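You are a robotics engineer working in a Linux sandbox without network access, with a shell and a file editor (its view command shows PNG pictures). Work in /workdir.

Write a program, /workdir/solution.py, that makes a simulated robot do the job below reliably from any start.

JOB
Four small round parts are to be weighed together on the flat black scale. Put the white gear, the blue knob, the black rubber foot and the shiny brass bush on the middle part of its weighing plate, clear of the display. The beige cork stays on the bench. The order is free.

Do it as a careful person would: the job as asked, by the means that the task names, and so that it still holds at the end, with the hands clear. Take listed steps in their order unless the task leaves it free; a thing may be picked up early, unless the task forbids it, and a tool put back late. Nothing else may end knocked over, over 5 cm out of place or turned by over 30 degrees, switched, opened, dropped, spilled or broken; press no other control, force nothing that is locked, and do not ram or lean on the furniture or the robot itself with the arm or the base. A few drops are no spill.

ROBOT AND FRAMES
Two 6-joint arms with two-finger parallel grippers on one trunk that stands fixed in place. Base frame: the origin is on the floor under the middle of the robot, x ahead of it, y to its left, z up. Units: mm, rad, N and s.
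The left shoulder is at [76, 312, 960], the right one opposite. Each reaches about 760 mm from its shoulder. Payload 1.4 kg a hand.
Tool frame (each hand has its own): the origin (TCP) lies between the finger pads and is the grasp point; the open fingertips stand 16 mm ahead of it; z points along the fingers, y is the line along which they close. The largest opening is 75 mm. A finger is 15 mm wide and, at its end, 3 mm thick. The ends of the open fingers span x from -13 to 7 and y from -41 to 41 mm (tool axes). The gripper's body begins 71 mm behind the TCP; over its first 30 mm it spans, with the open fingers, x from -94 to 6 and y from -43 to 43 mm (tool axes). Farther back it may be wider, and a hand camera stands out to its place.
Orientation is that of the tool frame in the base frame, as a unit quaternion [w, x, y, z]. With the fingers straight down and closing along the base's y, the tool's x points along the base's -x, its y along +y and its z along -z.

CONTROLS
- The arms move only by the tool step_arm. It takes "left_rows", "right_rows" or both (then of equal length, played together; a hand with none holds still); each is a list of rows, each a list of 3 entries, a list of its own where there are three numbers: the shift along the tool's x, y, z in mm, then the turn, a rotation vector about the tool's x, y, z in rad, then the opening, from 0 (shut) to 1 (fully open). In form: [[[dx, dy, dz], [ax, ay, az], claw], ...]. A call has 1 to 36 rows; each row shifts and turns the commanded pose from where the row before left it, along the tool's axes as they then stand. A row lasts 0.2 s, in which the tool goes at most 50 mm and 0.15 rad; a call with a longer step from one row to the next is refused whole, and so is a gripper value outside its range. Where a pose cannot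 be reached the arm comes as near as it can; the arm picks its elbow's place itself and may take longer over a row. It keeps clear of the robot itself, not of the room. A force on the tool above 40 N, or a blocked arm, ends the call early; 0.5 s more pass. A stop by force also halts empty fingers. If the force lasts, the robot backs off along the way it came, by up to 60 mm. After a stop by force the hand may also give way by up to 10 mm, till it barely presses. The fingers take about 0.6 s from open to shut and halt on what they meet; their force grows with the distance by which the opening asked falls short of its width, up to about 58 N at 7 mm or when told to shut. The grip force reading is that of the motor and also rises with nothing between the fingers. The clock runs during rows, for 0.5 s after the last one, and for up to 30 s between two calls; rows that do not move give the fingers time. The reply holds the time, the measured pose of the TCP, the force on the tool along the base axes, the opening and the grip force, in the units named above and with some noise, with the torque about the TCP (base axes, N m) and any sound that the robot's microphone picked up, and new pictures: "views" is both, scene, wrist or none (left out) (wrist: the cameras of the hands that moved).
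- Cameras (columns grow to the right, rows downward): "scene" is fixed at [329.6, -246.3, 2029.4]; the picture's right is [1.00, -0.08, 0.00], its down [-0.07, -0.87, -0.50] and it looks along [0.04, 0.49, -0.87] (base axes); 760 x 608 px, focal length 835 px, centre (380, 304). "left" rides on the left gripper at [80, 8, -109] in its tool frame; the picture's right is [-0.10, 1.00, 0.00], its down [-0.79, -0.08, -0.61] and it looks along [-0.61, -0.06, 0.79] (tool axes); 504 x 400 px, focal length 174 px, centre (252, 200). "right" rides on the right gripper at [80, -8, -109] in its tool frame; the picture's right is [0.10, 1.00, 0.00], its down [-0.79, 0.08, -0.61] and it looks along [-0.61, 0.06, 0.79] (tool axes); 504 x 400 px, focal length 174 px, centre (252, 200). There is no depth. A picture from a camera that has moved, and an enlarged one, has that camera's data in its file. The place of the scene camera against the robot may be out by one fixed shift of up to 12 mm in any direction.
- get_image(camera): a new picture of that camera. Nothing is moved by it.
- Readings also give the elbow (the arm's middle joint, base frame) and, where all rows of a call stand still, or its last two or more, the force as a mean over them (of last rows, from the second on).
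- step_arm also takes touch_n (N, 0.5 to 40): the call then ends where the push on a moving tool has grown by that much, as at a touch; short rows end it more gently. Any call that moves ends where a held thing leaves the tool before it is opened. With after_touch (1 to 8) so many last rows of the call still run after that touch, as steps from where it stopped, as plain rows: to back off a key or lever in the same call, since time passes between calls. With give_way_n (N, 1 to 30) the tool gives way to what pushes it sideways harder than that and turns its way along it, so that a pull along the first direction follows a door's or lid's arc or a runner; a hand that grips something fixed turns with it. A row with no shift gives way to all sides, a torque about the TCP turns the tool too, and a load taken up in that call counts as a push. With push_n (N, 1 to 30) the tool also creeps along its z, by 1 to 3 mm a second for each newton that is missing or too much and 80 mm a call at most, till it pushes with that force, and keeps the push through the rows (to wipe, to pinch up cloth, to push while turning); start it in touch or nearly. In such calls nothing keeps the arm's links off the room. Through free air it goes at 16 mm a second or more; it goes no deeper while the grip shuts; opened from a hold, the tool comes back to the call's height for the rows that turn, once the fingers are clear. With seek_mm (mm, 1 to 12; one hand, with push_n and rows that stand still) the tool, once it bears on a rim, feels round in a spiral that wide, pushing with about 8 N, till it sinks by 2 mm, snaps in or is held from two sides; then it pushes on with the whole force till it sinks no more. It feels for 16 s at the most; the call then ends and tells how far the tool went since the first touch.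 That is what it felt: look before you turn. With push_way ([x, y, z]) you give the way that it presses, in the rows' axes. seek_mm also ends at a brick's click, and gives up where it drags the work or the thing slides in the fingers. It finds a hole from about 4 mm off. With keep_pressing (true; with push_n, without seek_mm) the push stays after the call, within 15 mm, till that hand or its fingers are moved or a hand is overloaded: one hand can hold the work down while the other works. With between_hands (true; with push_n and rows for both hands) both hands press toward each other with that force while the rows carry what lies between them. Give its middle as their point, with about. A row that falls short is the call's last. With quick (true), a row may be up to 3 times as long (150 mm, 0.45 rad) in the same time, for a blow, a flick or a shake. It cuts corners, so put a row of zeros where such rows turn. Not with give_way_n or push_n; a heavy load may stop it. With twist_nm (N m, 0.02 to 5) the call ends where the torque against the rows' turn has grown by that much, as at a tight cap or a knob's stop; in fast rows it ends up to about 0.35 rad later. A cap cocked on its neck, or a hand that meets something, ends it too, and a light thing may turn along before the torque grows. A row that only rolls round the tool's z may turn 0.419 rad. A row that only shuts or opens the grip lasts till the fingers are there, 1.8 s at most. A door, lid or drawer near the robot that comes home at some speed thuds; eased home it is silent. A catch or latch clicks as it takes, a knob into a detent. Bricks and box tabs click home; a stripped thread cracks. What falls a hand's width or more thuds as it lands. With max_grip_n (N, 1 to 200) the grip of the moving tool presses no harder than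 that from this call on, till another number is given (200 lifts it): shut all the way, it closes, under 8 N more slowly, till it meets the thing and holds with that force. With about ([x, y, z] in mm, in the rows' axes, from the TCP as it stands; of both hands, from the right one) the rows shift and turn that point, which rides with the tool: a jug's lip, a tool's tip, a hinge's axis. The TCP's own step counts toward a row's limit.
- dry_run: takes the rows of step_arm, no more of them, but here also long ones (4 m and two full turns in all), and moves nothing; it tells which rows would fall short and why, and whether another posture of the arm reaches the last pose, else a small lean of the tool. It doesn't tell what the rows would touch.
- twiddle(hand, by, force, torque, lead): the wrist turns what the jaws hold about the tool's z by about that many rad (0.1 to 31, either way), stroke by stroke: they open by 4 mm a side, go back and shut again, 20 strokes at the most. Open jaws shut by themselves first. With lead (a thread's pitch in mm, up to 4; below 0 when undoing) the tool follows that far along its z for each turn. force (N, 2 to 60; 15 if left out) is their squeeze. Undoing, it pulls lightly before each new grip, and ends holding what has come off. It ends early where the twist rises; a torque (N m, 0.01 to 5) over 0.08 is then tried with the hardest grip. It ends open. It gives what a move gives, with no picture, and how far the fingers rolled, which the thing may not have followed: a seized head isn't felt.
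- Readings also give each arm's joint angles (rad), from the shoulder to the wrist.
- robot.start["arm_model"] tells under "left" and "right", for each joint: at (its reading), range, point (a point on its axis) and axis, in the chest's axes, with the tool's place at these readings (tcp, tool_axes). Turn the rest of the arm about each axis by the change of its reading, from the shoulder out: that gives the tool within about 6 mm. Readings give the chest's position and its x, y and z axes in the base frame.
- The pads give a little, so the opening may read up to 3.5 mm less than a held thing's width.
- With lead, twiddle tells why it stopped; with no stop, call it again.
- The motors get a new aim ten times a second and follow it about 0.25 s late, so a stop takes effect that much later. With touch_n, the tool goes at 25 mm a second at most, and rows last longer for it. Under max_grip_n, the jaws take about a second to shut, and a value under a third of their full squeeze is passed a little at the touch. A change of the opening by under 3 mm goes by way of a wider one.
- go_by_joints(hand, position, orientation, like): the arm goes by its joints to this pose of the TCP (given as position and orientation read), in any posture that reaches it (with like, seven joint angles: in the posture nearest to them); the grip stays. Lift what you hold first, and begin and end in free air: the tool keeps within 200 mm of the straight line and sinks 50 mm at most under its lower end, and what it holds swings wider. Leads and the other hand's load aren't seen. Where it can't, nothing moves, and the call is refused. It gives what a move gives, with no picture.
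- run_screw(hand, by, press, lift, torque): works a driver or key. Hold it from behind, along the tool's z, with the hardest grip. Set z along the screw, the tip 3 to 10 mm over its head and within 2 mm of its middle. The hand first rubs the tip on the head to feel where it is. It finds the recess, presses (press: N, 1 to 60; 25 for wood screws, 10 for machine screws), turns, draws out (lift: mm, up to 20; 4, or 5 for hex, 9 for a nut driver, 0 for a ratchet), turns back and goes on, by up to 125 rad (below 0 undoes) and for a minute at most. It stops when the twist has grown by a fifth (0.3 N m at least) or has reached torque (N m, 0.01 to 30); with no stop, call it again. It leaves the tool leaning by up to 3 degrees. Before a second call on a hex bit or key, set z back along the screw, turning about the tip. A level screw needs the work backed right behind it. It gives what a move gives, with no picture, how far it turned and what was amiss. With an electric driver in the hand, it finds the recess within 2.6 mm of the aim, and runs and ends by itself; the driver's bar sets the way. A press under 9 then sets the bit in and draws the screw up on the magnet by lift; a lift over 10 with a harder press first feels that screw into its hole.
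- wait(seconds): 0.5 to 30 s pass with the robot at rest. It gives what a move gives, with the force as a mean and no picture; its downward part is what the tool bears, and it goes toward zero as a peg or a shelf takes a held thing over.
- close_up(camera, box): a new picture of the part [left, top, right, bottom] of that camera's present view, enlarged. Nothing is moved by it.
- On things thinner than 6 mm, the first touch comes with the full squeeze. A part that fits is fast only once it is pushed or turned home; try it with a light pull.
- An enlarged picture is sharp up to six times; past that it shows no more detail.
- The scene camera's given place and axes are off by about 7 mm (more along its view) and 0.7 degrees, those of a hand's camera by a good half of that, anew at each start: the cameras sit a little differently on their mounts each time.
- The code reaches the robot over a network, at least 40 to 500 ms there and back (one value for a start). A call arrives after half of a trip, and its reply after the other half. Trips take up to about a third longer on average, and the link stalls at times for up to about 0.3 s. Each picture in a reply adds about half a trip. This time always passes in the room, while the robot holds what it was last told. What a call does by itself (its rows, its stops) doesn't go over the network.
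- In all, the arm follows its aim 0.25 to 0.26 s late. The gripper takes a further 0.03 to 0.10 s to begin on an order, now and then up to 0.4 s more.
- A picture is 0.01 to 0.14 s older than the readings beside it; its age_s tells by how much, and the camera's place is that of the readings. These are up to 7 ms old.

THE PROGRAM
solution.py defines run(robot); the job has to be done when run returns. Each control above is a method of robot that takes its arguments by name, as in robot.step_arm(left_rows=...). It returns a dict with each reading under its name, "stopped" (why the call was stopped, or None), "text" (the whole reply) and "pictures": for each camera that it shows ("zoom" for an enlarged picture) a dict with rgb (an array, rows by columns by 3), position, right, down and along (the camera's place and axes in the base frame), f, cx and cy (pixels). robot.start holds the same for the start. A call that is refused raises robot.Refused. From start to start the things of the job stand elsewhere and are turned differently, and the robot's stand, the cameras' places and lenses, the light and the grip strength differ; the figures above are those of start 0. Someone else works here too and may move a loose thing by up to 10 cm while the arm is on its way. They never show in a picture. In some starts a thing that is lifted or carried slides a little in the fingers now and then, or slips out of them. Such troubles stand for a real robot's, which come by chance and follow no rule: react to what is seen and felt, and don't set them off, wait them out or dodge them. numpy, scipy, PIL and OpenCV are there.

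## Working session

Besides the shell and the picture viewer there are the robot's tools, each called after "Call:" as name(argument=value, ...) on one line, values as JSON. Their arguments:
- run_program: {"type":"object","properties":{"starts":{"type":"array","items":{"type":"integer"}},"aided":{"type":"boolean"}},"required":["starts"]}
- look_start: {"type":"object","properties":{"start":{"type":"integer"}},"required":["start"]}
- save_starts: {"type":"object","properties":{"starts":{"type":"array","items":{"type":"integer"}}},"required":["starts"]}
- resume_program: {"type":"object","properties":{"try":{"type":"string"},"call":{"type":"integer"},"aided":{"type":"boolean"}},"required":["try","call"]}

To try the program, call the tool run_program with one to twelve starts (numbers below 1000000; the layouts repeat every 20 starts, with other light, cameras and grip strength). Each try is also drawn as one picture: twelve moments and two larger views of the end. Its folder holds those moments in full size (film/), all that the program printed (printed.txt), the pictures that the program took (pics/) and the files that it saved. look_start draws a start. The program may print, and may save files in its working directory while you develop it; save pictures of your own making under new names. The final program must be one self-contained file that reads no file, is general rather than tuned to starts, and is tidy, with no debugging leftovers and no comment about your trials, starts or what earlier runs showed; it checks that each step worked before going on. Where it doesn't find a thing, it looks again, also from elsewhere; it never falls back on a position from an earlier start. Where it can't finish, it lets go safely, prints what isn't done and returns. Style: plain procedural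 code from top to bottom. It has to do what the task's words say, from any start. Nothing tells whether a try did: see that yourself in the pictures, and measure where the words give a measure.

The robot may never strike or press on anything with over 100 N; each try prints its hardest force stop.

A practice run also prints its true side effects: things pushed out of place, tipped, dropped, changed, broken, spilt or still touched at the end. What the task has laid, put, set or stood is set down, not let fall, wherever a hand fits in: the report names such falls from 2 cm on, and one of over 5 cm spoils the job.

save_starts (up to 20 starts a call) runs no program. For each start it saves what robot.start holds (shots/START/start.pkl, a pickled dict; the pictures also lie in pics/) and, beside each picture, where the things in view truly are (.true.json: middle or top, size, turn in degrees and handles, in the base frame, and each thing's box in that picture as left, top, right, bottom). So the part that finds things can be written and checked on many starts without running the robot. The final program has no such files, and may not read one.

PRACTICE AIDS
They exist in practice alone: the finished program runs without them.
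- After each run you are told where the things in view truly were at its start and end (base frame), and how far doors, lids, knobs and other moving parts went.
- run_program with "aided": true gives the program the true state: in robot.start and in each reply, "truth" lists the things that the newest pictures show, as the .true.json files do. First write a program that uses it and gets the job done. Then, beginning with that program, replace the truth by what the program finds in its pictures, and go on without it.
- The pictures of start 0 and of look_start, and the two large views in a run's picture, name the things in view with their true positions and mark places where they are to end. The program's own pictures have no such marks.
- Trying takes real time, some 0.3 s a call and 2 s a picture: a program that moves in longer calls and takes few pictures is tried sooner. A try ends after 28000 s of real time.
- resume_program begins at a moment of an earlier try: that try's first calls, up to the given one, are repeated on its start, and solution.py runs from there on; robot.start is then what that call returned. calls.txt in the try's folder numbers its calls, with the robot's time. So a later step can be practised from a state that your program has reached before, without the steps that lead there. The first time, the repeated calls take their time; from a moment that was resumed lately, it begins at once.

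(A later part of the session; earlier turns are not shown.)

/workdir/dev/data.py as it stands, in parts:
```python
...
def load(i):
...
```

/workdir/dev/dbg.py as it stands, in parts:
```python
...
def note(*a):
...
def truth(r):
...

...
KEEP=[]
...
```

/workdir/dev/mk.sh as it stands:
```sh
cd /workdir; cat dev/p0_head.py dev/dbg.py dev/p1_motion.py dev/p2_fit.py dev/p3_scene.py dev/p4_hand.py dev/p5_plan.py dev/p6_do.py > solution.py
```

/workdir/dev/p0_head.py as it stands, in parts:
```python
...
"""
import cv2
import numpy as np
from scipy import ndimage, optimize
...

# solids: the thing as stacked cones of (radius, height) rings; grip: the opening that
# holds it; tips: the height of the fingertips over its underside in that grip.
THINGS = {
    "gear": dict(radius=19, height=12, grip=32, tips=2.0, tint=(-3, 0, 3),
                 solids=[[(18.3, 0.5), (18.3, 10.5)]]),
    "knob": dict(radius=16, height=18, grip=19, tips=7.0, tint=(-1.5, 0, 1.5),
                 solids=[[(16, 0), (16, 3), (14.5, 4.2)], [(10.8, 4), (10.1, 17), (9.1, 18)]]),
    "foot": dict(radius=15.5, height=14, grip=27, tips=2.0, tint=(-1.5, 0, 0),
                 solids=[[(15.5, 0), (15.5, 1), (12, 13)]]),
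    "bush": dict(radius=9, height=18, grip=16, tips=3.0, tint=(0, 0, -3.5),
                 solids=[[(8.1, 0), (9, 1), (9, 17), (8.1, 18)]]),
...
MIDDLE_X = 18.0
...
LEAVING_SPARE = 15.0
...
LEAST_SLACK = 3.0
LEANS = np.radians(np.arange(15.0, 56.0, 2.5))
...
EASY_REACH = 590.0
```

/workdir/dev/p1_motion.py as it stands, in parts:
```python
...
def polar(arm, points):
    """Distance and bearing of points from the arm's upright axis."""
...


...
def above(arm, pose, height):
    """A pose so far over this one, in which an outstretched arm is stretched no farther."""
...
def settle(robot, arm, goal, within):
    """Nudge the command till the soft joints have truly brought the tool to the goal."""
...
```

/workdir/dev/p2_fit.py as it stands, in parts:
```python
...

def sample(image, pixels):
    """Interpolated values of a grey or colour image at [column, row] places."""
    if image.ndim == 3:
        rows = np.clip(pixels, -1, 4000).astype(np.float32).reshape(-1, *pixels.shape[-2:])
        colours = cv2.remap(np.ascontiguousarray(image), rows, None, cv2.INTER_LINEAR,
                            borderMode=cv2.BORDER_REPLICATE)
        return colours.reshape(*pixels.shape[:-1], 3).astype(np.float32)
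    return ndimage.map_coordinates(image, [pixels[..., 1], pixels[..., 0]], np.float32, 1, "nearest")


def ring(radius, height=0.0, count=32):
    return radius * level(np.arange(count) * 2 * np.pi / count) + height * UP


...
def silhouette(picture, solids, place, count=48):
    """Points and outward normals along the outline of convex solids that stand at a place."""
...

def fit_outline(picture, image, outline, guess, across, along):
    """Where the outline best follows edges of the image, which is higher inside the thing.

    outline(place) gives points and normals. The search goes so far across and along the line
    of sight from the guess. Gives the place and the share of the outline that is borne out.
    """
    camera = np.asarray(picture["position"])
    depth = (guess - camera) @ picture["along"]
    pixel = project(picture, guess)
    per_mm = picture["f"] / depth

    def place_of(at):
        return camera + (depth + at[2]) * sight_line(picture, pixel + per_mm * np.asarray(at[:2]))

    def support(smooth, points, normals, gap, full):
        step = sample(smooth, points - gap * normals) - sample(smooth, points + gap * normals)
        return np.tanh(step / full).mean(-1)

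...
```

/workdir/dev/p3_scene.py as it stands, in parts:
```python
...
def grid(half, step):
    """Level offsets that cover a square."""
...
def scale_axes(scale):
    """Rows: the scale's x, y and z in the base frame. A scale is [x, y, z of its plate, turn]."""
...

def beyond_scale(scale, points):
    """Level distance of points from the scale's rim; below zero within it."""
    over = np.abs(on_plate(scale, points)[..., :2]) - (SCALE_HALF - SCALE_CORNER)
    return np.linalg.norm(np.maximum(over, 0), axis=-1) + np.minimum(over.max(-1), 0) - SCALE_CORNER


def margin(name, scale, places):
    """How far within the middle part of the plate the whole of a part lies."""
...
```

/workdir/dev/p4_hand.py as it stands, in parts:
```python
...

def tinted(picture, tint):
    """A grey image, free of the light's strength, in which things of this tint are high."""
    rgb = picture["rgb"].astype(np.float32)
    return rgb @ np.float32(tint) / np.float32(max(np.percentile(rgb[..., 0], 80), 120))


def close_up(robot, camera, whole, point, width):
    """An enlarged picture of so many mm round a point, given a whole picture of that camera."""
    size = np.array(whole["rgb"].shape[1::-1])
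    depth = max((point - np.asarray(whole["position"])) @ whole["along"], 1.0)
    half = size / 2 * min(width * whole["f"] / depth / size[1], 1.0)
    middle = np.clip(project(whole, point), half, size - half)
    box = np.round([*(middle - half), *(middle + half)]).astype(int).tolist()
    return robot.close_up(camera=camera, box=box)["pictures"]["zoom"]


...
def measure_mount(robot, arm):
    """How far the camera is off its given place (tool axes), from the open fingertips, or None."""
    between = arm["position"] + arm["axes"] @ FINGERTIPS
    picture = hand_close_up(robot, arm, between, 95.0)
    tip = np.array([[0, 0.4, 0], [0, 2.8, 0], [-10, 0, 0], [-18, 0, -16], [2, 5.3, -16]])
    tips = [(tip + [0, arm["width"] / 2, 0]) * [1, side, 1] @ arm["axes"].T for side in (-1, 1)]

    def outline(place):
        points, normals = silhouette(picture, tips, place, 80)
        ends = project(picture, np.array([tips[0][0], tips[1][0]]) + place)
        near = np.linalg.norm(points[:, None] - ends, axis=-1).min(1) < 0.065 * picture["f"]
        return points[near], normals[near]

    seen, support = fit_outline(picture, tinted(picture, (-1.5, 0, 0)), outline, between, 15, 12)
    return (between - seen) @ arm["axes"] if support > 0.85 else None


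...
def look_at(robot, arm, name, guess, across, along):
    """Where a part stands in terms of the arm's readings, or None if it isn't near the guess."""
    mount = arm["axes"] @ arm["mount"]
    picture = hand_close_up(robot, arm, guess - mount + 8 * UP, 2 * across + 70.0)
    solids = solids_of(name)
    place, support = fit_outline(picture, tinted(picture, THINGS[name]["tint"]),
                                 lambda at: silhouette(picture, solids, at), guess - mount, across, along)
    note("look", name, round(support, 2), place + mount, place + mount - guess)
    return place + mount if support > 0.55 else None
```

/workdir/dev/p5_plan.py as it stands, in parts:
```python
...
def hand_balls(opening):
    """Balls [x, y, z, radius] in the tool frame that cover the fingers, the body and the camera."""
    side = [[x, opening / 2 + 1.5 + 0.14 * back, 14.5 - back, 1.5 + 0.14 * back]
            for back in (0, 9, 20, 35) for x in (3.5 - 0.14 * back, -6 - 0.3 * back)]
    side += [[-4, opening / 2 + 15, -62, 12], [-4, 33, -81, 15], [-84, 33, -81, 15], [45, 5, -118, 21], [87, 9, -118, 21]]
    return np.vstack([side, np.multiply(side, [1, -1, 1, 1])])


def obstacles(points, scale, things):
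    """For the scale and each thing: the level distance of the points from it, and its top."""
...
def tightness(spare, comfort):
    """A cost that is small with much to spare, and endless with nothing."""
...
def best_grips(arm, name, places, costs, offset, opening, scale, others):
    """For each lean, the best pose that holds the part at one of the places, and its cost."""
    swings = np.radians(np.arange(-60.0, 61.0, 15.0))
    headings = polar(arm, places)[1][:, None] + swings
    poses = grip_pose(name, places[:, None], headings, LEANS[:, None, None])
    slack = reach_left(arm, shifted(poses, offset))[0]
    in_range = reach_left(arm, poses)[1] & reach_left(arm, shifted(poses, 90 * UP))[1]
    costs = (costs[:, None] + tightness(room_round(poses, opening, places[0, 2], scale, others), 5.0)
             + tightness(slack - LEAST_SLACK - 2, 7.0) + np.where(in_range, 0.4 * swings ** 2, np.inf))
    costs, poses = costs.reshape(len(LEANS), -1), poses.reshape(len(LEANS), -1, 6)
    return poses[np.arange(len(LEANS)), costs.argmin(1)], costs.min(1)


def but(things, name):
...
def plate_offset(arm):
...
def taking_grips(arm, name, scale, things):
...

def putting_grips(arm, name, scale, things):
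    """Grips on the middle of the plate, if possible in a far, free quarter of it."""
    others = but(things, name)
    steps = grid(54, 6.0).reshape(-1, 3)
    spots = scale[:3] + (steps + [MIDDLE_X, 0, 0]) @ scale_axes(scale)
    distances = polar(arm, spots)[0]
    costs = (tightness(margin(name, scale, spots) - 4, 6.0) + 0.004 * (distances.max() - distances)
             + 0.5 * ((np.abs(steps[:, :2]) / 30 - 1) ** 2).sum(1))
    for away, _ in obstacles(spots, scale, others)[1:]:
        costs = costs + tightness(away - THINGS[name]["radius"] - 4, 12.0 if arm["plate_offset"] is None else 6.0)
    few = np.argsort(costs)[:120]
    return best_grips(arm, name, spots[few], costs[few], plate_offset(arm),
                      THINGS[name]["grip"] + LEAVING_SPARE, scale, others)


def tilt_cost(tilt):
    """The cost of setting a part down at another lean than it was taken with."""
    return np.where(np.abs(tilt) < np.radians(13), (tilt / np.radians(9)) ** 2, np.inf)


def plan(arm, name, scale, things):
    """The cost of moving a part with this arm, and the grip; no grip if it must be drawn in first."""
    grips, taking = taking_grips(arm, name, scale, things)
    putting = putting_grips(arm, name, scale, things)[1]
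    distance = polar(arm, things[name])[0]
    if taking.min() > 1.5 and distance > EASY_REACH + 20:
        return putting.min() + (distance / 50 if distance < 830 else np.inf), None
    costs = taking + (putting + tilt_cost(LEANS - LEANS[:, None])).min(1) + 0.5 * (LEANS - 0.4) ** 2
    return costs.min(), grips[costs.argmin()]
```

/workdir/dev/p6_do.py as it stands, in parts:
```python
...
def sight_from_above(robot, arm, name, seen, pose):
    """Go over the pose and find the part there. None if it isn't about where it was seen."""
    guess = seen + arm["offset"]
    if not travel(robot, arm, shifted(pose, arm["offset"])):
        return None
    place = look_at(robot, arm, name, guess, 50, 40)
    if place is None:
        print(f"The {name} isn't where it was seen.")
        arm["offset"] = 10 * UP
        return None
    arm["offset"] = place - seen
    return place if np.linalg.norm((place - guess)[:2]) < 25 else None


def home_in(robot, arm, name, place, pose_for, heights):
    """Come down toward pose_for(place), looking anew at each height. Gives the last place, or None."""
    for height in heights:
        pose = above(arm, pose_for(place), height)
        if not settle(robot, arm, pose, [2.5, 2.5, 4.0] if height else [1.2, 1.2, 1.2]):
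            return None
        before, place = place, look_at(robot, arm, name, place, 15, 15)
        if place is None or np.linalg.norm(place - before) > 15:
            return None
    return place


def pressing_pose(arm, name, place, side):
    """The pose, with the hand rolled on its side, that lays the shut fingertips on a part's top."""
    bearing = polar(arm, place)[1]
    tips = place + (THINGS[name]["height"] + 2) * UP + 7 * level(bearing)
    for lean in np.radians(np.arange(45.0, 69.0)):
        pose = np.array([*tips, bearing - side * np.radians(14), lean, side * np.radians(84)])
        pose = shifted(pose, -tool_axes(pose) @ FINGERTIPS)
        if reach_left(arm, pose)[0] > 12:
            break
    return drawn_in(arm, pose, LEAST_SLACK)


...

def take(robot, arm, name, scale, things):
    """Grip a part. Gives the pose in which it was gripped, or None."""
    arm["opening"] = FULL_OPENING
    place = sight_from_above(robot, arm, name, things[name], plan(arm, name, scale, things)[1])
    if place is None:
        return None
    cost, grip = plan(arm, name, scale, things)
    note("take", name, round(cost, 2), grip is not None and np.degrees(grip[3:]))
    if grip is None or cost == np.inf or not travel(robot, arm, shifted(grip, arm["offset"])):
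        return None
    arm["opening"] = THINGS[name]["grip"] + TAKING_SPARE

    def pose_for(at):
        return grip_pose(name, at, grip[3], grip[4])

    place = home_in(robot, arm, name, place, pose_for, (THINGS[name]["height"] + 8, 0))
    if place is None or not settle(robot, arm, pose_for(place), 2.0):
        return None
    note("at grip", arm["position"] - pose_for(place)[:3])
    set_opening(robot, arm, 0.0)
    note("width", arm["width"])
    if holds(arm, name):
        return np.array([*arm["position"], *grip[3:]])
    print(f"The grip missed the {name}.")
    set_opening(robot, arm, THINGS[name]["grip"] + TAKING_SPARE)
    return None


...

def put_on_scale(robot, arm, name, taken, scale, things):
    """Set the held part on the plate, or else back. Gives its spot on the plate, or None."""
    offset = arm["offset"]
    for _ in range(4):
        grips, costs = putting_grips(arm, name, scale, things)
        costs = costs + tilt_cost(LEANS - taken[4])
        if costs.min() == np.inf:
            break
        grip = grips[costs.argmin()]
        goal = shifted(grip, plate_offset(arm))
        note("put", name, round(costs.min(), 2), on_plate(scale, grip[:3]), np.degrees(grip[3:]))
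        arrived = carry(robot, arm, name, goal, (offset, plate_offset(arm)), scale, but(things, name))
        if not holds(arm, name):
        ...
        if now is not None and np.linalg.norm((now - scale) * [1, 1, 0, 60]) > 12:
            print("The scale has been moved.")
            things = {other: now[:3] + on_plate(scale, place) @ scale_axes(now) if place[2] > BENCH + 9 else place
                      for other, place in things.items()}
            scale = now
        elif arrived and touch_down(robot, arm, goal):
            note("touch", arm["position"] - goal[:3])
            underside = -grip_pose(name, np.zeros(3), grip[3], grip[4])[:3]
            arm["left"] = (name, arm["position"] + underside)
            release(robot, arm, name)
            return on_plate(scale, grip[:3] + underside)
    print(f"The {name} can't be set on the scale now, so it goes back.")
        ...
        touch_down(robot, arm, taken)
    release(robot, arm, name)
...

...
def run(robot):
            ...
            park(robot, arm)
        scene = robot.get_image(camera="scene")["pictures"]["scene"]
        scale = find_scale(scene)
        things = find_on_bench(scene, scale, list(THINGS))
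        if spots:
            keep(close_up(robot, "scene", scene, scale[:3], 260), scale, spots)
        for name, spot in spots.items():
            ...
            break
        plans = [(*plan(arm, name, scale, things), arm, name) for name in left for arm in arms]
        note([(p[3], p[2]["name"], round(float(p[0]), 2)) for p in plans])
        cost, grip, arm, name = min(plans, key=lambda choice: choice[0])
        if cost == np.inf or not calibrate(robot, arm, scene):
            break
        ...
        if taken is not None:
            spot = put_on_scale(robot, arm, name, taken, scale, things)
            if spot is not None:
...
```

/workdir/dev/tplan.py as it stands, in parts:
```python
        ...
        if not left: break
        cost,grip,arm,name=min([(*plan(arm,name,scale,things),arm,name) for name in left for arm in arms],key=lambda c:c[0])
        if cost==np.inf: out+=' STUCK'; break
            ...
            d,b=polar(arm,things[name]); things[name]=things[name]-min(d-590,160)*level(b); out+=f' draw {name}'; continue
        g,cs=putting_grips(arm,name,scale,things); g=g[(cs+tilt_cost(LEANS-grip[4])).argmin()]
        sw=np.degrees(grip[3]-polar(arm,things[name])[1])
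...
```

View /workdir/dev/v.png

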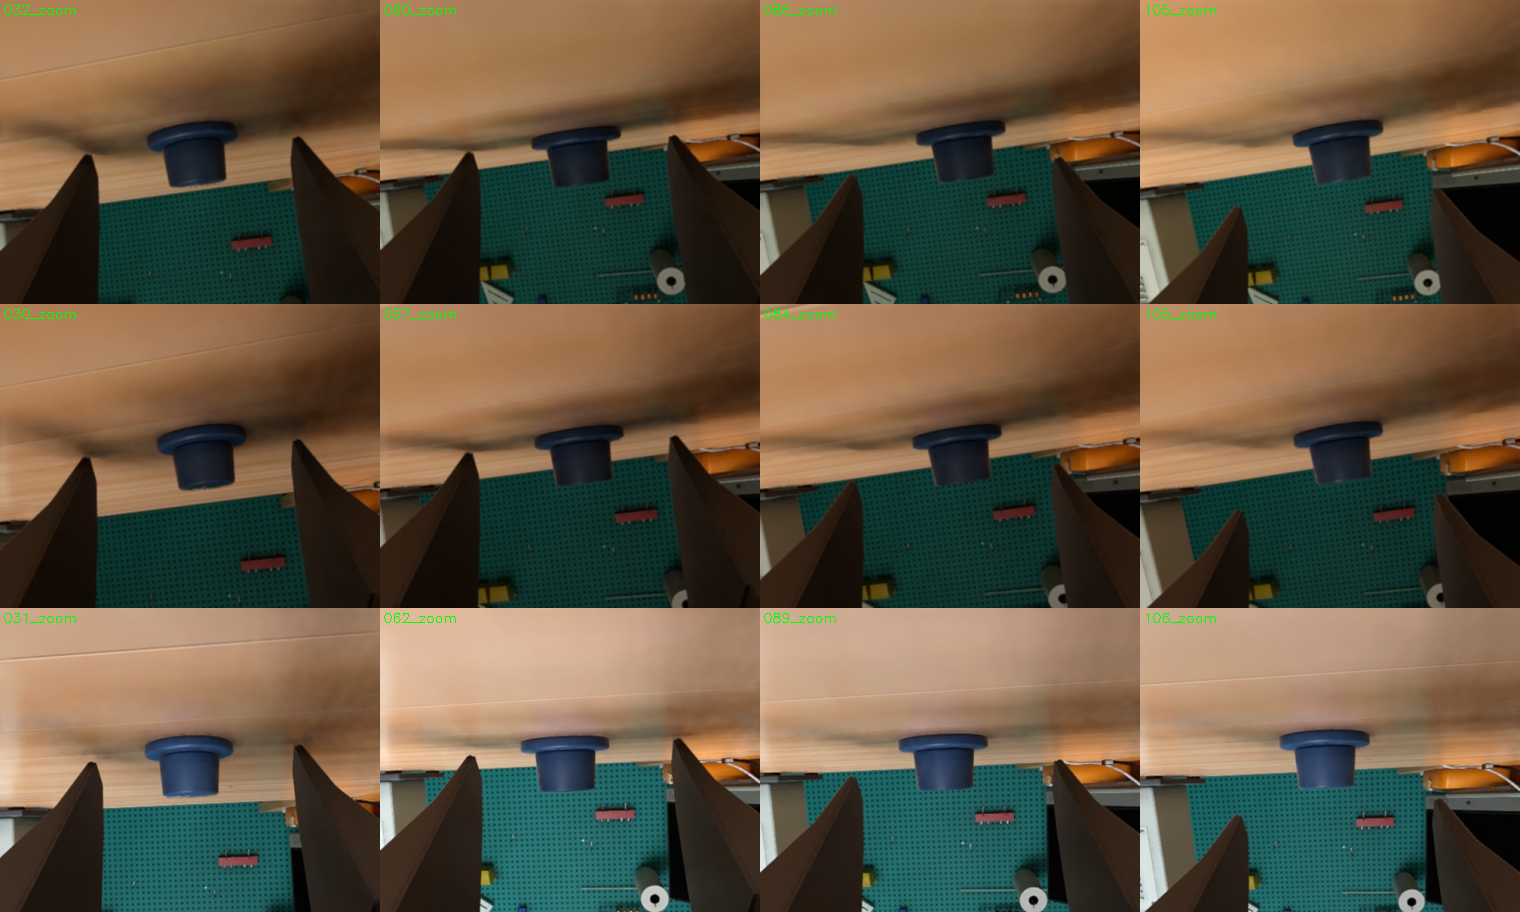

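```bash
cd /workdir && python3 - <<'E'
def sub(f,old,new):
    p=open('dev/'+f).read(); assert p.count(old)==1,(f,old,p.count(old)); open('dev/'+f,'w').write(p.replace(old,new))
def between(f,a,b,new):
    p=open('dev/'+f).read(); i=p.index(a); j=p.index(b,i) if b else len(p); open('dev/'+f,'w').write(p[:i]+new+p[j:])
open('dev/ed.py','w').write('''def sub(f,old,new):
    p=open('/workdir/dev/'+f).read(); assert p.count(old)==1,(f,old,p.count(old)); open('/workdir/dev/'+f,'w').write(p.replace(old,new))
def between(f,a,b,new):
    p=open('/workdir/dev/'+f).read(); i=p.index(a); j=p.index(b,i) if b else len(p); open('/workdir/dev/'+f,'w').write(p[:i]+new+p[j:])
''')
sub('p0_head.py','tint=(-3, 0, 3)','tints=[(-3, 0, 3), (0, 0, 1)]')
sub('p0_head.py','tint=(-1.5, 0, 1.5)','tints=[(-1.5, 0, 1.5), (0, -3, 3)]')
sub('p0_head.py','tint=(-1.5, 0, 0)','tints=DARK')
sub('p0_head.py','tint=(0, 0, -3.5)','tints=[(0, 0, -3.5), (1.5, 0, -3)]')
sub('p0_head.py','\n# solids:','DARK = [(-1.5, 0, 0), (0, -1.5, 0)]\n\n# solids:')
sub('p0_head.py','import cv2\n','import itertools\n\nimport cv2\n')
sub('p0_head.py','grip=16, tips=3.0','grip=17, tips=4.0')
between('p2_fit.py','def sample(','def ring(','''def sample(image, pixels):
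    """Interpolated values of a grey or colour image at [column, row] places."""
    rows = np.clip(pixels, -1, 4000).astype(np.float32).reshape(-1, *pixels.shape[-2:])
    values = cv2.remap(np.ascontiguousarray(image), rows, None, cv2.INTER_LINEAR,
                       borderMode=cv2.BORDER_REPLICATE)
    return values.reshape(pixels.shape[:-1] + image.shape[2:]).astype(np.float32)


''')
sub('p2_fit.py','''def fit_outline(picture, image, outline, guess, across, along):
    """Where the outline best follows edges of the image, which is higher inside the thing.
''','''def fit_outline(picture, tints, outline, guess, across, along):
    """Where the outline best follows edges at which one of the tints is stronger inside.
''')
sub('p2_fit.py','''    camera = np.asarray(picture["position"])
    depth''','''    rgb = picture["rgb"].astype(np.float32)
    image = rgb @ np.float32(tints).T / np.float32(max(np.percentile(rgb[..., 0], 80), 60))
    camera = np.asarray(picture["position"])
    depth''')
sub('p2_fit.py','np.tanh(step / full).mean(-1)','np.tanh(step.max(-1) / full).mean(-1)')
between('p4_hand.py','def tinted(','def close_up(','')
sub('p4_hand.py','tinted(picture, (-1.5, 0, 0))','DARK')
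between('p4_hand.py','    place, support = fit_outline(picture, tinted',None,'''    place, support = fit_outline(picture, THINGS[name]["tints"], lambda at: silhouette(picture, solids, at),
                                 guess - mount, across, along)
    note("look", name, round(support, 2), place + mount, place + mount - guess)
    keep(picture, "look", name, guess - mount, across, along, place, support)
    return place + mount if support > 0.6 else None


''')
sub('p5_plan.py','[45, 5, -118, 21], [87, 9, -118, 21]','[45, 5, -118, 18], [87, 9, -118, 18]')
between('p5_plan.py','def putting_grips(','def tilt_cost(','''def crowding(name, places, scale, others):
    """The cost of standing a part at these places, for nearness to the border and to other things."""
    gaps = [away - THINGS[name]["radius"] for away, _ in obstacles(places, scale, others)[1:]]
    return tightness(margin(name, scale, places) - 4, 7.0) + sum(tightness(gap - 4, 7.0) for gap in gaps)


def share_out(arms, names, scale, things):
    """An arm and a spot on the plate for each named part, so that all fit and can be reached."""
    spots = grid(54, 3.0).reshape(-1, 3) + [MIDDLE_X, 0, 0]
    places = from_plate(scale, spots)
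    staying = {name: place for name, place in things.items() if name not in names}

    def strain(arm, points):
        distance = polar(arm, points)[0]
        return np.exp((distance - 650) / 25) + distance / 1000

    strains = {name: np.array([strain(arm, places + plate_offset(arm)) + strain(arm, things[name]) for arm in arms])
               for name in names}
    alone = {name: strains[name].min(0) + crowding(name, places, scale, staying) for name in names}

    def costs(name, chosen, share):
        gaps = [np.linalg.norm(spots - spots[k], axis=1) - THINGS[name]["radius"] - THINGS[other]["radius"]
                for other, k in but(chosen, name).items()]
        return alone[name] + share * sum(tightness(gap - 4, 7.0) for gap in gaps)

    quarters = [np.linalg.norm(spots - [MIDDLE_X + x, y, 0], axis=1).argmin() for x in (-30, 30) for y in (-30, 30)]
    choices = [dict(zip(names, first)) for first in itertools.permutations(quarters, len(names))]
    for chosen in choices:
        for name in names * 5:
            chosen[name] = costs(name, chosen, 1.0).argmin()
    best = min(choices, key=lambda chosen: sum(costs(name, chosen, 0.5)[k] for name, k in chosen.items()))
    return [(arms[strains[name][:, k].argmin()], name, spots[k]) for name, k in best.items()]


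def putting_grips(arm, name, spot, scale, things):
    others = but(things, name)
    steps = grid(15, 5.0).reshape(-1, 3)
    places = from_plate(scale, spot + steps)
    costs = crowding(name, places, scale, others) + ((steps / 12) ** 2).sum(1)
    return best_grips(arm, name, places, costs, plate_offset(arm), THINGS[name]["grip"] + LEAVING_SPARE, scale, others)


''')
between('p5_plan.py','def plan(',None,'''def plan(arm, name, spot, scale, things):
    """The cost of moving a part to a spot, and the grip; no grip if it must be drawn in first."""
    grips, taking = taking_grips(arm, name, scale, things)
    putting = putting_grips(arm, name, spot, scale, things)[1]
    if taking.min() > 0.9 and polar(arm, things[name])[0] > EASY_REACH + 10:
        return putting.min() + 20, None
    costs = taking + (putting + tilt_cost(LEANS - LEANS[:, None])).min(1) + 0.5 * (LEANS - 0.4) ** 2
    return costs.min(), grips[costs.argmin()]


''')
sub('p5_plan.py','tightness(slack - LEAST_SLACK - 2, 7.0)','tightness(slack - LEAST_SLACK, 10.0)')
sub('p3_scene.py','''def beyond_scale(''','''def from_plate(scale, spots):
    return scale[:3] + spots @ scale_axes(scale)


def beyond_scale(''')
sub('p6_do.py','[:2]) < 25 else','[:2]) < 30 else')
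between('p6_do.py','def home_in(','def pressing_pose(','''def home_in(robot, arm, name, place, pose_for, heights):
    """Come down toward pose_for(place), looking anew at each height. Gives the last place, or None."""
    for height in heights:
        if not settle(robot, arm, above(arm, pose_for(place), height), [2.5, 2.5, 4.0]):
            return None
        before, place = place, look_at(robot, arm, name, place, 15, 15)
        if place is None or np.linalg.norm(place - before) > 18:
            return None
    return place


''')
sub('p6_do.py','def take(robot, arm, name, scale, things):','def take(robot, arm, name, grip, spot, scale, things):')
sub('p6_do.py','things[name], plan(arm, name, scale, things)[1])','things[name], grip)')
sub('p6_do.py','    cost, grip = plan(arm, name, scale, things)','    cost, grip = plan(arm, name, spot, scale, things)')
sub('p6_do.py','["height"] + 8, 0))\n    if place is None or not settle(robot, arm, pose_for(place), 2.0):\n        return None\n','["height"] + 10, 7))\n    if place is None or not settle(robot, arm, pose_for(place), 1.5):\n        return None\n    arm["offset"] = place - things[name]\n')
sub('p6_do.py','def put_on_scale(robot, arm, name, taken, scale, things):','def put_on_scale(robot, arm, name, taken, spot, scale, things):')
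sub('p6_do.py','putting_grips(arm, name, scale, things)','putting_grips(arm, name, spot, scale, things)')
sub('p6_do.py','arm["left"] = (name, arm["position"] + underside)','arm["left"] = (name, [*goal[:2], arm["position"][2]] + underside)')
sub('p6_do.py','260), scale, spots)','260), "plate", scale, spots, truth(reply))')
sub('p6_do.py','''        scene = robot.get_image(camera="scene")["pictures"]["scene"]
''','''        reply = robot.get_image(camera="scene")
        scene = reply["pictures"]["scene"]
        keep(scene, "scene", truth(reply))
''')
between('p6_do.py','        plans = [(','        if cost == np.inf or not cal','''        plans = [(*plan(arm, name, spot, scale, things), arm, name, spot) for arm, name, spot in share_out(arms, left, scale, things)]
        note([(p[3], p[2]["name"], round(float(p[0]), 2)) for p in plans])
        cost, grip, arm, name, spot = min(plans, key=lambda p: 0.2 * p[0] - polar(p[2], from_plate(scale, p[4]))[0] / 50)
''')
sub('p6_do.py','take(robot, arm, name, scale, things)','take(robot, arm, name, grip, spot, scale, things)')
sub('p6_do.py','= put_on_scale(robot, arm, name, taken, scale, things)','= put_on_scale(robot, arm, name, taken, spot, scale, things)')
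between('dbg.py','KEEP=[]',None,'''KEEP=open('keep.pkl','wb')
def keep(*a):
    pickle.dump([dict(a[0]),*a[1:]],KEEP); KEEP.flush()

''')
sub('tplan.py',"cost,grip,arm,name=min([(*plan(arm,name,scale,things),arm,name) for name in left for arm in arms],key=lambda c:c[0])","cost,grip,arm,name,spot=min([(*plan(arm,name,spot,scale,things),arm,name,spot) for arm,name,spot in share_out(arms,left,scale,things)],key=lambda p:0.2 * p[0] - polar(p[2], from_plate(scale, p[4]))[0] / 50)")
sub('tplan.py',"putting_grips(arm,name,scale,things)","putting_grips(arm,name,spot,scale,things)")
E
cat >> dev/data.py <<'E'
def kept(d):
    f=open(d+'/keep.pkl','rb')
    while True:
        try: yield pickle.load(f)
        except EOFError: return
E
sh dev/mk.sh; python3 dev/tplan.py
```

```text
0: footL c0.3 l40/40 s0/0 (33,33)| gearL c0.3 l30/30 s0/0 (-27,27)| knobL c1.1 l50/48 s0/0 (27,-27)| bushL c0.3 l30/30 s0/0 (-33,-33)| 1s
1: gearL c0.8 l45/48 s0/0 (27,27)| bushR c0.5 l45/45 s0/0 (33,-33)| knobL c0.6 l42/45 s0/0 (-27,-27)| footL c0.6 l40/40 s0/0 (-33,33)| 1s
2: bushR c0.5 l45/48 s0/15 (33,-33)| gearL c0.7 l45/48 s-15/-15 (27,27)| footL c0.5 l40/40 s0/0 (-33,33)| draw knob knobL c0.6 l45/45 s0/0 (-27,-27)| 2s
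3: knobL c0.3 l45/45 s0/0 (27,-27)| footL c0.5 l42/42 s0/-15 (33,33)| bushL c0.3 l32/32 s15/0 (-33,-33)| gearL c0.5 l38/38 s0/-15 (-27,27)| 1s
4: knobL c0.3 l45/45 s0/0 (27,-27)| footL c0.7 l45/45 s-15/-15 (33,33)| bushL c0.2 l35/35 s0/0 (-33,-33)| gearL c0.5 l35/35 s0/0 (-27,27)| 1s
5: footL c0.4 l40/40 s-15/0 (33,33)| gearL c0.4 l32/32 s0/0 (-27,27)| bushL c0.3 l30/30 s0/0 (-33,-33)| draw knob knobL c0.6 l45/45 s-15/0 (27,-27)| 2s
6: knobL c0.2 l38/38 s0/0 (27,-27)| footL c0.5 l38/38 s0/-15 (33,33)| bushL c0.2 l30/30 s0/0 (-33,-33)| gearL c0.4 l32/32 s0/-15 (-27,27)| 1s
7: bushR c0.5 l45/48 s0/15 (27,-33)| gearL c0.6 l45/45 s0/0 (27,27)| knobL c0.4 l45/45 s0/0 (-30,-30)| footL c0.6 l40/40 s0/0 (-33,33)| 1s
8: knobL c1.0 l48/50 s-15/0 (24,27)| gearL c0.8 l48/50 s0/15 (-27,-27)| bushR c1.1 l45/45 s60/0 (33,-33)| footL c0.7 l42/42 s0/0 (-33,33)| 1s
9: gearL c0.7 l45/48 s0/-15 (27,27)| bushR c0.4 l45/45 s0/0 (27,-33)| footR c0.4 l40/40 s-15/0 (-30,-30)| draw knob knobL c0.6 l45/45 s0/0 (-33,33)| 2s
10: knobL c0.2 l42/42 s0/0 (27,-27)| footL c0.5 l40/40 s0/-15 (33,33)| bushL c0.2 l32/32 s0/0 (-33,-33)| gearL c0.5 l30/30 s0/0 (-27,27)| 2s
11: gearL c0.8 l48/50 s0/-15 (27,27)| bushR c0.4 l45/45 s0/0 (30,-33)| knobL c1.1 l50/50 s0/-15 (-33,33)| footR c0.4 l40/40 s0/0 (-30,-30)| 2s
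12: footL c0.4 l40/40 s-15/0 (33,33)| bushL c0.1 l32/32 s0/0 (-33,-33)| gearL c0.4 l30/30 s0/0 (-27,27)| draw knob knobL c0.5 l45/45 s0/15 (27,-27)| 2s
13: footL c0.3 l40/40 s0/0 (33,33)| bushL c0.1 l32/32 s0/0 (-33,-33)| gearL c0.4 l32/32 s0/0 (-27,27)| draw knob knobL c0.5 l45/45 s0/15 (27,-27)| 2s
14: footR c3.1 l48/55 s0/15 (-5,-39)| gearL c2.0 l48/53 s0/0 (-37,37)| bushR c1.8 l45/48 s0/0 (-51,-51)| draw knob knobL c5.3 l50/55 s0/0 (-42,-9)| 2s
15: gearL c0.8 l45/48 s0/0 (27,27)| bushR c0.5 l45/45 s0/0 (33,-33)| knobL c0.7 l48/48 s0/0 (-27,-27)| footL c0.6 l40/40 s0/0 (-33,33)| 2s
16: footL c0.6 l45/45 s0/0 (33,33)| bushL c0.2 l40/40 s0/0 (-33,-33)| gearL c0.5 l42/42 s0/-15 (-27,27)| draw knob knobL c0.7 l48/48 s0/0 (24,-24)| 2s
17: gearL c1.5 l48/53 s0/15 (-2,-21)| knobL c2.8 l50/50 s0/0 (16,33)| bushL c1.2 l45/48 s0/15 (-45,-45)| footL c0.9 l45/45 s0/0 (-36,36)| 1s
18: knobL c0.3 l45/45 s0/0 (27,-27)| footL c1.0 l42/42 s45/-15 (33,33)| bushL c0.2 l35/35 s0/0 (-33,-33)| gearL c0.5 l35/35 s0/-15 (-27,27)| 2s
19: gearL c1.1 l48/53 s0/-15 (27,27)| bushR c0.4 l45/45 s0/0 (33,-33)| footR c0.3 l42/42 s0/0 (-27,-27)| draw knob knobL c0.7 l45/45 s0/0 (-33,33)| 2s
```

Call:
run_program(starts=[80,82,83,85,88,91,93,94,97,98], aided=true)

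```text
start 80: the program ran to its end; ended at 331 s after 173 calls; force stops 0; side effects: none; picture: runs/016_start80/film.png
truly, at the start (base frame, mm): nylon gear middle [510.0, 442.0, 926.0], turned 119.0 degrees; bench scale pan top [578.0, 277.0, 938.0], turned -90.0 degrees; brass bush middle [343.0, 137.0, 929.0], turned 43.0 degrees; control knob middle [667.0, 499.0, 929.0], turned -158.0 degrees; rubber foot middle [372.0, 228.0, 927.0], turned 135.0 degrees; printer start button middle [310.0, 746.0, 967.0], slid to -0.0 (shut 0.0, open 3.0); printer door middle [186.0, 743.0, 1170.0], turned to 0.0 degrees (shut 0.0, open 115.0); bench scale tare button middle [474.0, 222.0, 939.0], slid to -0.0 (shut 0.0, open 2.0); printer heater dial middle [50.0, 741.0, 956.0], turned to 0.0 degrees (shut 0.0, open 90.0); bench scale middle [560.0, 277.0, 929.0], turned -90.0 degrees
truly, at the end (base frame, mm): nylon gear middle [545.0, 303.0, 944.0], turned 77.0 degrees; bench scale pan top [578.0, 277.0, 938.0], turned -90.0 degrees; brass bush middle [535.0, 245.0, 947.0], turned 66.0 degrees; control knob middle [605.0, 254.0, 947.0], turned -174.0 degrees; rubber foot middle [610.0, 310.0, 945.0], turned 149.0 degrees; bench scale tare button middle [474.0, 222.0, 939.0], slid to -0.0 (shut 0.0, open 2.0); bench scale middle [560.0, 277.0, 929.0], turned -90.0 degrees; cork stopper middle [600.0, 97.0, 931.0], turned -90.0 degrees
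truly, parts that move: printer start button slides from 0 (shut) to 3 (open) mm: -0 at the start, -0 to -0 on the way, -0 at the end; printer door turns from 0 (shut) to 115 (open) degrees: 0 at the start, 0 to 0 on the way, 0 at the end; bench scale tare button slides from 0 (shut) to 2 (open) mm: -0 at the start, -0 to -0 on the way, -0 at the end; printer heater dial turns from 0 (shut) to 90 (open) degrees: 0 at the start, 0 to 0 on the way, 0 at the end

start 82: the program ran to its end; ended at 359 s after 174 calls; force stops 0; side effects: none; picture: runs/016_start82/film.png
truly, at the start (base frame, mm): nylon gear middle [492.0, 127.0, 926.0], turned -8.0 degrees; bench scale pan top [578.0, -7.0, 938.0], turned -90.0 degrees; brass bush middle [343.0, -165.0, 929.0], turned 135.0 degrees; control knob middle [768.0, 194.0, 929.0], turned 73.0 degrees; rubber foot middle [384.0, 138.0, 927.0], turned 16.0 degrees; bench scale tare button middle [474.0, -62.0, 939.0], slid to -0.0 (shut 0.0, open 2.0); bench scale middle [560.0, -7.0, 929.0], turned -90.0 degrees
truly, at the end (base frame, mm): nylon gear middle [614.0, 18.0, 944.0], turned -12.0 degrees; bench scale pan top [578.0, -7.0, 938.0], turned -90.0 degrees; brass bush middle [611.0, -35.0, 947.0], turned 133.0 degrees; control knob middle [547.0, -27.0, 947.0], turned 49.0 degrees; rubber foot middle [545.0, 30.0, 945.0], turned 14.0 degrees; bench scale tare button middle [474.0, -62.0, 939.0], slid to -0.0 (shut 0.0, open 2.0); cork stopper middle [600.0, -187.0, 931.0], turned -90.0 degrees; bench scale middle [560.0, -7.0, 929.0], turned -90.0 degrees
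truly, parts that move: bench scale tare button slides from 0 (shut) to 2 (open) mm: -0 at the start, -0 to -0 on the way, -0 at the end; front case latch turns from 0 (shut) to 80 (open) degrees: 0 at the start, 0 to 0 on the way, 0 at the end

start 83: the program ran to its end; ended at 252 s after 143 calls; force stops 0; side effects: none; picture: runs/016_start83/film.png
truly, at the start (base frame, mm): nylon gear middle [577.0, 406.0, 926.0], turned 113.0 degrees; bench scale pan top [578.0, 175.0, 938.0], turned -90.0 degrees; brass bush middle [422.0, 175.0, 929.0], turned -39.0 degrees; control knob middle [660.0, 336.0, 929.0], turned -96.0 degrees; rubber foot middle [415.0, 282.0, 927.0], turned 98.0 degrees; bench scale tare button middle [474.0, 120.0, 939.0], slid to -0.0 (shut 0.0, open 2.0); bench scale middle [560.0, 175.0, 929.0], turned -90.0 degrees; cork stopper middle [600.0, -5.0, 931.0], turned -90.0 degrees
truly, at the end (base frame, mm): nylon gear middle [564.0, 202.0, 944.0], turned 68.0 degrees; bench scale pan top [578.0, 175.0, 938.0], turned -90.0 degrees; brass bush middle [550.0, 145.0, 947.0], turned -54.0 degrees; control knob middle [606.0, 152.0, 947.0], turned -118.0 degrees; rubber foot middle [615.0, 210.0, 945.0], turned 77.0 degrees; bench scale tare button middle [474.0, 120.0, 939.0], slid to -0.0 (shut 0.0, open 2.0); bench scale middle [560.0, 175.0, 929.0], turned -90.0 degrees
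truly, parts that move: bench scale tare button slides from 0 (shut) to 2 (open) mm: -0 at the start, -0 to -0 on the way, -0 at the end

start 85: the program ran to its end; ended at 310 s after 168 calls; force stops 0; side effects: none; picture: runs/016_start85/film.png
truly, at the start (base frame, mm): nylon gear middle [561.0, 431.0, 926.0], turned -30.0 degrees; bench scale pan top [578.0, 284.0, 938.0], turned -90.0 degrees; brass bush middle [366.0, 122.0, 929.0], turned 153.0 degrees; control knob middle [713.0, 432.0, 929.0], turned -63.0 degrees; rubber foot middle [511.0, 423.0, 927.0], turned 91.0 degrees; printer heater dial middle [50.0, 741.0, 956.0], turned to 0.0 degrees (shut 0.0, open 90.0); printer door middle [186.0, 743.0, 1170.0], turned to 0.0 degrees (shut 0.0, open 115.0); printer start button middle [310.0, 746.0, 967.0], slid to -0.0 (shut 0.0, open 3.0); build plate middle [180.0, 951.0, 1018.0], slid to -0.0 (shut 0.0, open 200.0); filament printer middle [219.0, 940.0, 1171.0], turned 0.0 degrees
truly, at the end (base frame, mm): nylon gear middle [562.0, 314.0, 944.0], turned -44.0 degrees; bench scale pan top [578.0, 284.0, 938.0], turned -90.0 degrees; brass bush middle [555.0, 251.0, 947.0], turned 175.0 degrees; control knob middle [603.0, 259.0, 947.0], turned -64.0 degrees; rubber foot middle [615.0, 320.0, 945.0], turned 92.0 degrees; bench scale tare button middle [474.0, 229.0, 939.0], slid to -0.0 (shut 0.0, open 2.0); bench scale middle [560.0, 284.0, 929.0], turned -90.0 degrees; cork stopper middle [600.0, 104.0, 931.0], turned -90.0 degrees
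truly, parts that move: printer heater dial turns from 0 (shut) to 90 (open) degrees: 0 at the start, 0 to 0 on the way, 0 at the end; printer door turns from 0 (shut) to 115 (open) degrees: 0 at the start, 0 to 0 on the way, 0 at the end; printer start button slides from 0 (shut) to 3 (open) mm: -0 at the start, -0 to -0 on the way, -0 at the end; build plate slides from 0 (shut) to 200 (open) mm: -0 at the start, -0 to -0 on the way, -0 at the end; bench scale tare button slides from 0 (shut) to 2 (open) mm: -0 at the start, -0 to -0 on the way, -0 at the end

start 88: the program ran to its end; ended at 299 s after 154 calls; force stops 0; side effects: none; picture: runs/016_start88/film.png
truly, at the start (base frame, mm): nylon gear middle [526.0, 256.0, 926.0], turned -103.0 degrees; bench scale pan top [578.0, -50.0, 938.0], turned -90.0 degrees; brass bush middle [513.0, -162.0, 929.0], turned -81.0 degrees; control knob middle [636.0, 269.0, 929.0], turned 178.0 degrees; rubber foot middle [519.0, 126.0, 927.0], turned -26.0 degrees; bench scale tare button middle [474.0, -105.0, 939.0], slid to -0.0 (shut 0.0, open 2.0); cork stopper middle [600.0, -230.0, 931.0], turned -90.0 degrees; bench scale middle [560.0, -50.0, 929.0], turned -90.0 degrees
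truly, at the end (base frame, mm): nylon gear middle [565.0, -76.0, 944.0], turned -118.0 degrees; bench scale pan top [578.0, -50.0, 938.0], turned -90.0 degrees; brass bush middle [618.0, -89.0, 947.0], turned -150.0 degrees; control knob middle [607.0, -13.0, 947.0], turned 151.0 degrees; rubber foot middle [551.0, -12.0, 945.0], turned -39.0 degrees; bench scale tare button middle [474.0, -105.0, 939.0], slid to -0.0 (shut 0.0, open 2.0); cork stopper middle [600.0, -230.0, 931.0], turned -90.0 degrees; bench scale middle [560.0, -50.0, 929.0], turned -90.0 degrees
truly, parts that move: bench scale tare button slides from 0 (shut) to 2 (open) mm: -0 at the start, -0 to -0 on the way, -0 at the end; printer start button slides from 0 (shut) to 3 (open) mm: -0 at the start, -0 to -0 on the way, -0 at the end

start 91: the program ran to its end; ended at 477 s after 217 calls; force stops 0; side effects: none; picture: runs/016_start91/film.png
truly, at the start (base frame, mm): nylon gear middle [424.0, 186.0, 926.0], turned -132.0 degrees; bench scale pan top [578.0, -23.0, 938.0], turned -90.0 degrees; brass bush middle [449.0, -165.0, 929.0], turned 73.0 degrees; control knob middle [677.0, 144.0, 929.0], turned -12.0 degrees; rubber foot middle [369.0, 106.0, 927.0], turned -132.0 degrees; bench scale middle [560.0, -23.0, 929.0], turned -90.0 degrees; bench scale tare button middle [474.0, -78.0, 939.0], slid to -0.0 (shut 0.0, open 2.0)
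truly, at the end (base frame, mm): nylon gear middle [568.0, 140.0, 926.0], turned -92.0 degrees; bench scale pan top [578.0, -23.0, 938.0], turned -90.0 degrees; brass bush middle [449.0, -165.0, 929.0], turned 73.0 degrees; control knob middle [677.0, 144.0, 929.0], turned -12.0 degrees; rubber foot middle [369.0, 106.0, 927.0], turned -132.0 degrees; bench scale middle [560.0, -23.0, 929.0], turned -90.0 degrees; bench scale tare button middle [474.0, -78.0, 939.0], slid to -0.0 (shut 0.0, open 2.0); cork stopper middle [600.0, -203.0, 931.0], turned -90.0 degrees
truly, parts that move: bench scale tare button slides from 0 (shut) to 2 (open) mm: -0 at the start, -0 to -0 on the way, -0 at the end
The grip missed the gear.
The grip missed the gear.
The grip missed the gear.
The grip missed the gear.
The grip missed the gear.
The grip missed the gear.
The grip missed the gear.
The grip missed the gear.
The grip missed the gear.
The grip missed the gear.
The grip missed the gear.
The grip missed the gear.

start 93: the program ran to its end; ended at 328 s after 174 calls; force stops 0; side effects: none; picture: runs/016_start93/film.png
truly, at the start (base frame, mm): nylon gear middle [292.0, 643.0, 926.0], turned -37.0 degrees; bench scale pan top [511.0, 589.0, 938.0], turned -45.0 degrees; brass bush middle [432.0, 339.0, 929.0], turned -53.0 degrees; control knob middle [426.0, 881.0, 929.0], turned 91.0 degrees; rubber foot middle [296.0, 535.0, 927.0], turned -149.0 degrees; printer start button middle [-96.0, 817.0, 967.0], slid to -0.0 (shut 0.0, open 3.0); printer heater dial middle [-276.0, 630.0, 956.0], turned to 0.0 degrees (shut 0.0, open 90.0); bench scale tare button middle [477.0, 477.0, 939.0], slid to -0.0 (shut 0.0, open 2.0); bench scale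 middle [499.0, 576.0, 929.0], turned -45.0 degrees; printer door middle [-182.0, 728.0, 1170.0], turned to 0.0 degrees (shut 0.0, open 115.0)
truly, at the end (base frame, mm): nylon gear middle [482.0, 594.0, 944.0], turned -51.0 degrees; bench scale pan top [511.0, 589.0, 938.0], turned -45.0 degrees; brass bush middle [518.0, 545.0, 947.0], turned -32.0 degrees; control knob middle [557.0, 591.0, 947.0], turned 79.0 degrees; rubber foot middle [518.0, 636.0, 945.0], turned -157.0 degrees; bench scale tare button middle [477.0, 477.0, 939.0], slid to -0.0 (shut 0.0, open 2.0); bench scale middle [499.0, 576.0, 929.0], turned -45.0 degrees
truly, parts that move: printer start button slides from 0 (shut) to 3 (open) mm: -0 at the start, -0 to -0 on the way, -0 at the end; printer heater dial turns from 0 (shut) to 90 (open) degrees: 0 at the start, 0 to 0 on the way, 0 at the end; bench scale tare button slides from 0 (shut) to 2 (open) mm: -0 at the start, -0 to -0 on the way, -0 at the end; printer door turns from 0 (shut) to 115 (open) degrees: 0 at the start, 0 to 0 on the way, 0 at the end

start 94: the program ran to its end; ended at 360 s after 179 calls; force stops 0; side effects: none; picture: runs/016_start94/film.png
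truly, at the start (base frame, mm): nylon gear middle [558.0, 303.0, 926.0], turned 36.0 degrees; bench scale pan top [678.0, -10.0, 938.0], turned -90.0 degrees; brass bush middle [518.0, -100.0, 929.0], turned 148.0 degrees; control knob middle [820.0, 299.0, 929.0], turned 3.0 degrees; rubber foot middle [446.0, -19.0, 927.0], turned 123.0 degrees; bench scale tare button middle [574.0, -65.0, 939.0], slid to -0.0 (shut 0.0, open 2.0); cork stopper middle [700.0, -190.0, 931.0], turned -90.0 degrees
truly, at the end (base frame, mm): nylon gear middle [645.0, 17.0, 944.0], turned 17.0 degrees; bench scale pan top [678.0, -10.0, 938.0], turned -90.0 degrees; brass bush middle [636.0, -60.0, 947.0], turned 149.0 degrees; control knob middle [622.0, -21.0, 947.0], turned -27.0 degrees; rubber foot middle [677.0, -48.0, 945.0], turned 123.0 degrees; bench scale tare button middle [574.0, -65.0, 939.0], slid to -0.0 (shut 0.0, open 2.0)
truly, parts that move: bench scale tare button slides from 0 (shut) to 2 (open) mm: -0 at the start, -0 to -0 on the way, -0 at the end

start 97: the program ran to its end; ended at 514 s after 249 calls; force stops 0; side effects: none; picture: runs/016_start97/film.png
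truly, at the start (base frame, mm): nylon gear middle [494.0, 390.0, 926.0], turned -77.0 degrees; bench scale pan top [678.0, 163.0, 938.0], turned -90.0 degrees; brass bush middle [467.0, 21.0, 929.0], turned -126.0 degrees; control knob middle [706.0, 318.0, 929.0], turned 130.0 degrees; rubber foot middle [604.0, 312.0, 927.0], turned 28.0 degrees; printer door middle [286.0, 743.0, 1170.0], turned to 0.0 degrees (shut 0.0, open 115.0); printer start button middle [410.0, 746.0, 967.0], slid to -0.0 (shut 0.0, open 3.0); build plate middle [280.0, 951.0, 1018.0], slid to -0.0 (shut 0.0, open 200.0); filament printer middle [319.0, 940.0, 1171.0], turned 0.0 degrees
truly, at the end (base frame, mm): nylon gear middle [685.0, 142.0, 944.0], turned -104.0 degrees; bench scale pan top [678.0, 163.0, 938.0], turned -90.0 degrees; brass bush middle [637.0, 122.0, 947.0], turned -91.0 degrees; control knob middle [634.0, 199.0, 947.0], turned 125.0 degrees; rubber foot middle [691.0, 196.0, 945.0], turned 18.0 degrees; bench scale tare button middle [574.0, 108.0, 939.0], slid to -0.0 (shut 0.0, open 2.0); bench scale middle [660.0, 163.0, 929.0], turned -90.0 degrees
truly, parts that move: printer door turns from 0 (shut) to 115 (open) degrees: 0 at the start, 0 to 0 on the way, 0 at the end; printer start button slides from 0 (shut) to 3 (open) mm: -0 at the start, -0 to -0 on the way, -0 at the end; build plate slides from 0 (shut) to 200 (open) mm: -0 at the start, -0 to -0 on the way, -0 at the end; bench scale tare button slides from 0 (shut) to 2 (open) mm: -0 at the start, -0 to -0 on the way, -0 at the end

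start 98: the program ran to its end; ended at 273 s after 146 calls; force stops 0; side effects: none; picture: runs/016_start98/film.png
truly, at the start (base frame, mm): nylon gear middle [385.0, 274.0, 926.0], turned 159.0 degrees; bench scale pan top [578.0, 153.0, 938.0], turned -90.0 degrees; brass bush middle [396.0, 155.0, 929.0], turned 147.0 degrees; control knob middle [629.0, 468.0, 929.0], turned -1.0 degrees; rubber foot middle [394.0, 329.0, 927.0], turned 35.0 degrees; bench scale tare button middle [474.0, 98.0, 939.0], slid to -0.0 (shut 0.0, open 2.0); bench scale middle [560.0, 153.0, 929.0], turned -90.0 degrees; cork stopper middle [600.0, -27.0, 931.0], turned -90.0 degrees
truly, at the end (base frame, mm): nylon gear middle [563.0, 181.0, 944.0], turned 152.0 degrees; bench scale pan top [578.0, 153.0, 938.0], turned -90.0 degrees; brass bush middle [552.0, 128.0, 947.0], turned 157.0 degrees; control knob middle [611.0, 136.0, 947.0], turned -36.0 degrees; rubber foot middle [621.0, 190.0, 945.0], turned -42.0 degrees; bench scale tare button middle [474.0, 98.0, 939.0], slid to -0.0 (shut 0.0, open 2.0); bench scale middle [560.0, 153.0, 929.0], turned -90.0 degrees
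truly, parts that move: bench scale tare button slides from 0 (shut) to 2 (open) mm: -0 at the start, -0 to -0 on the way, -0 at the end
```

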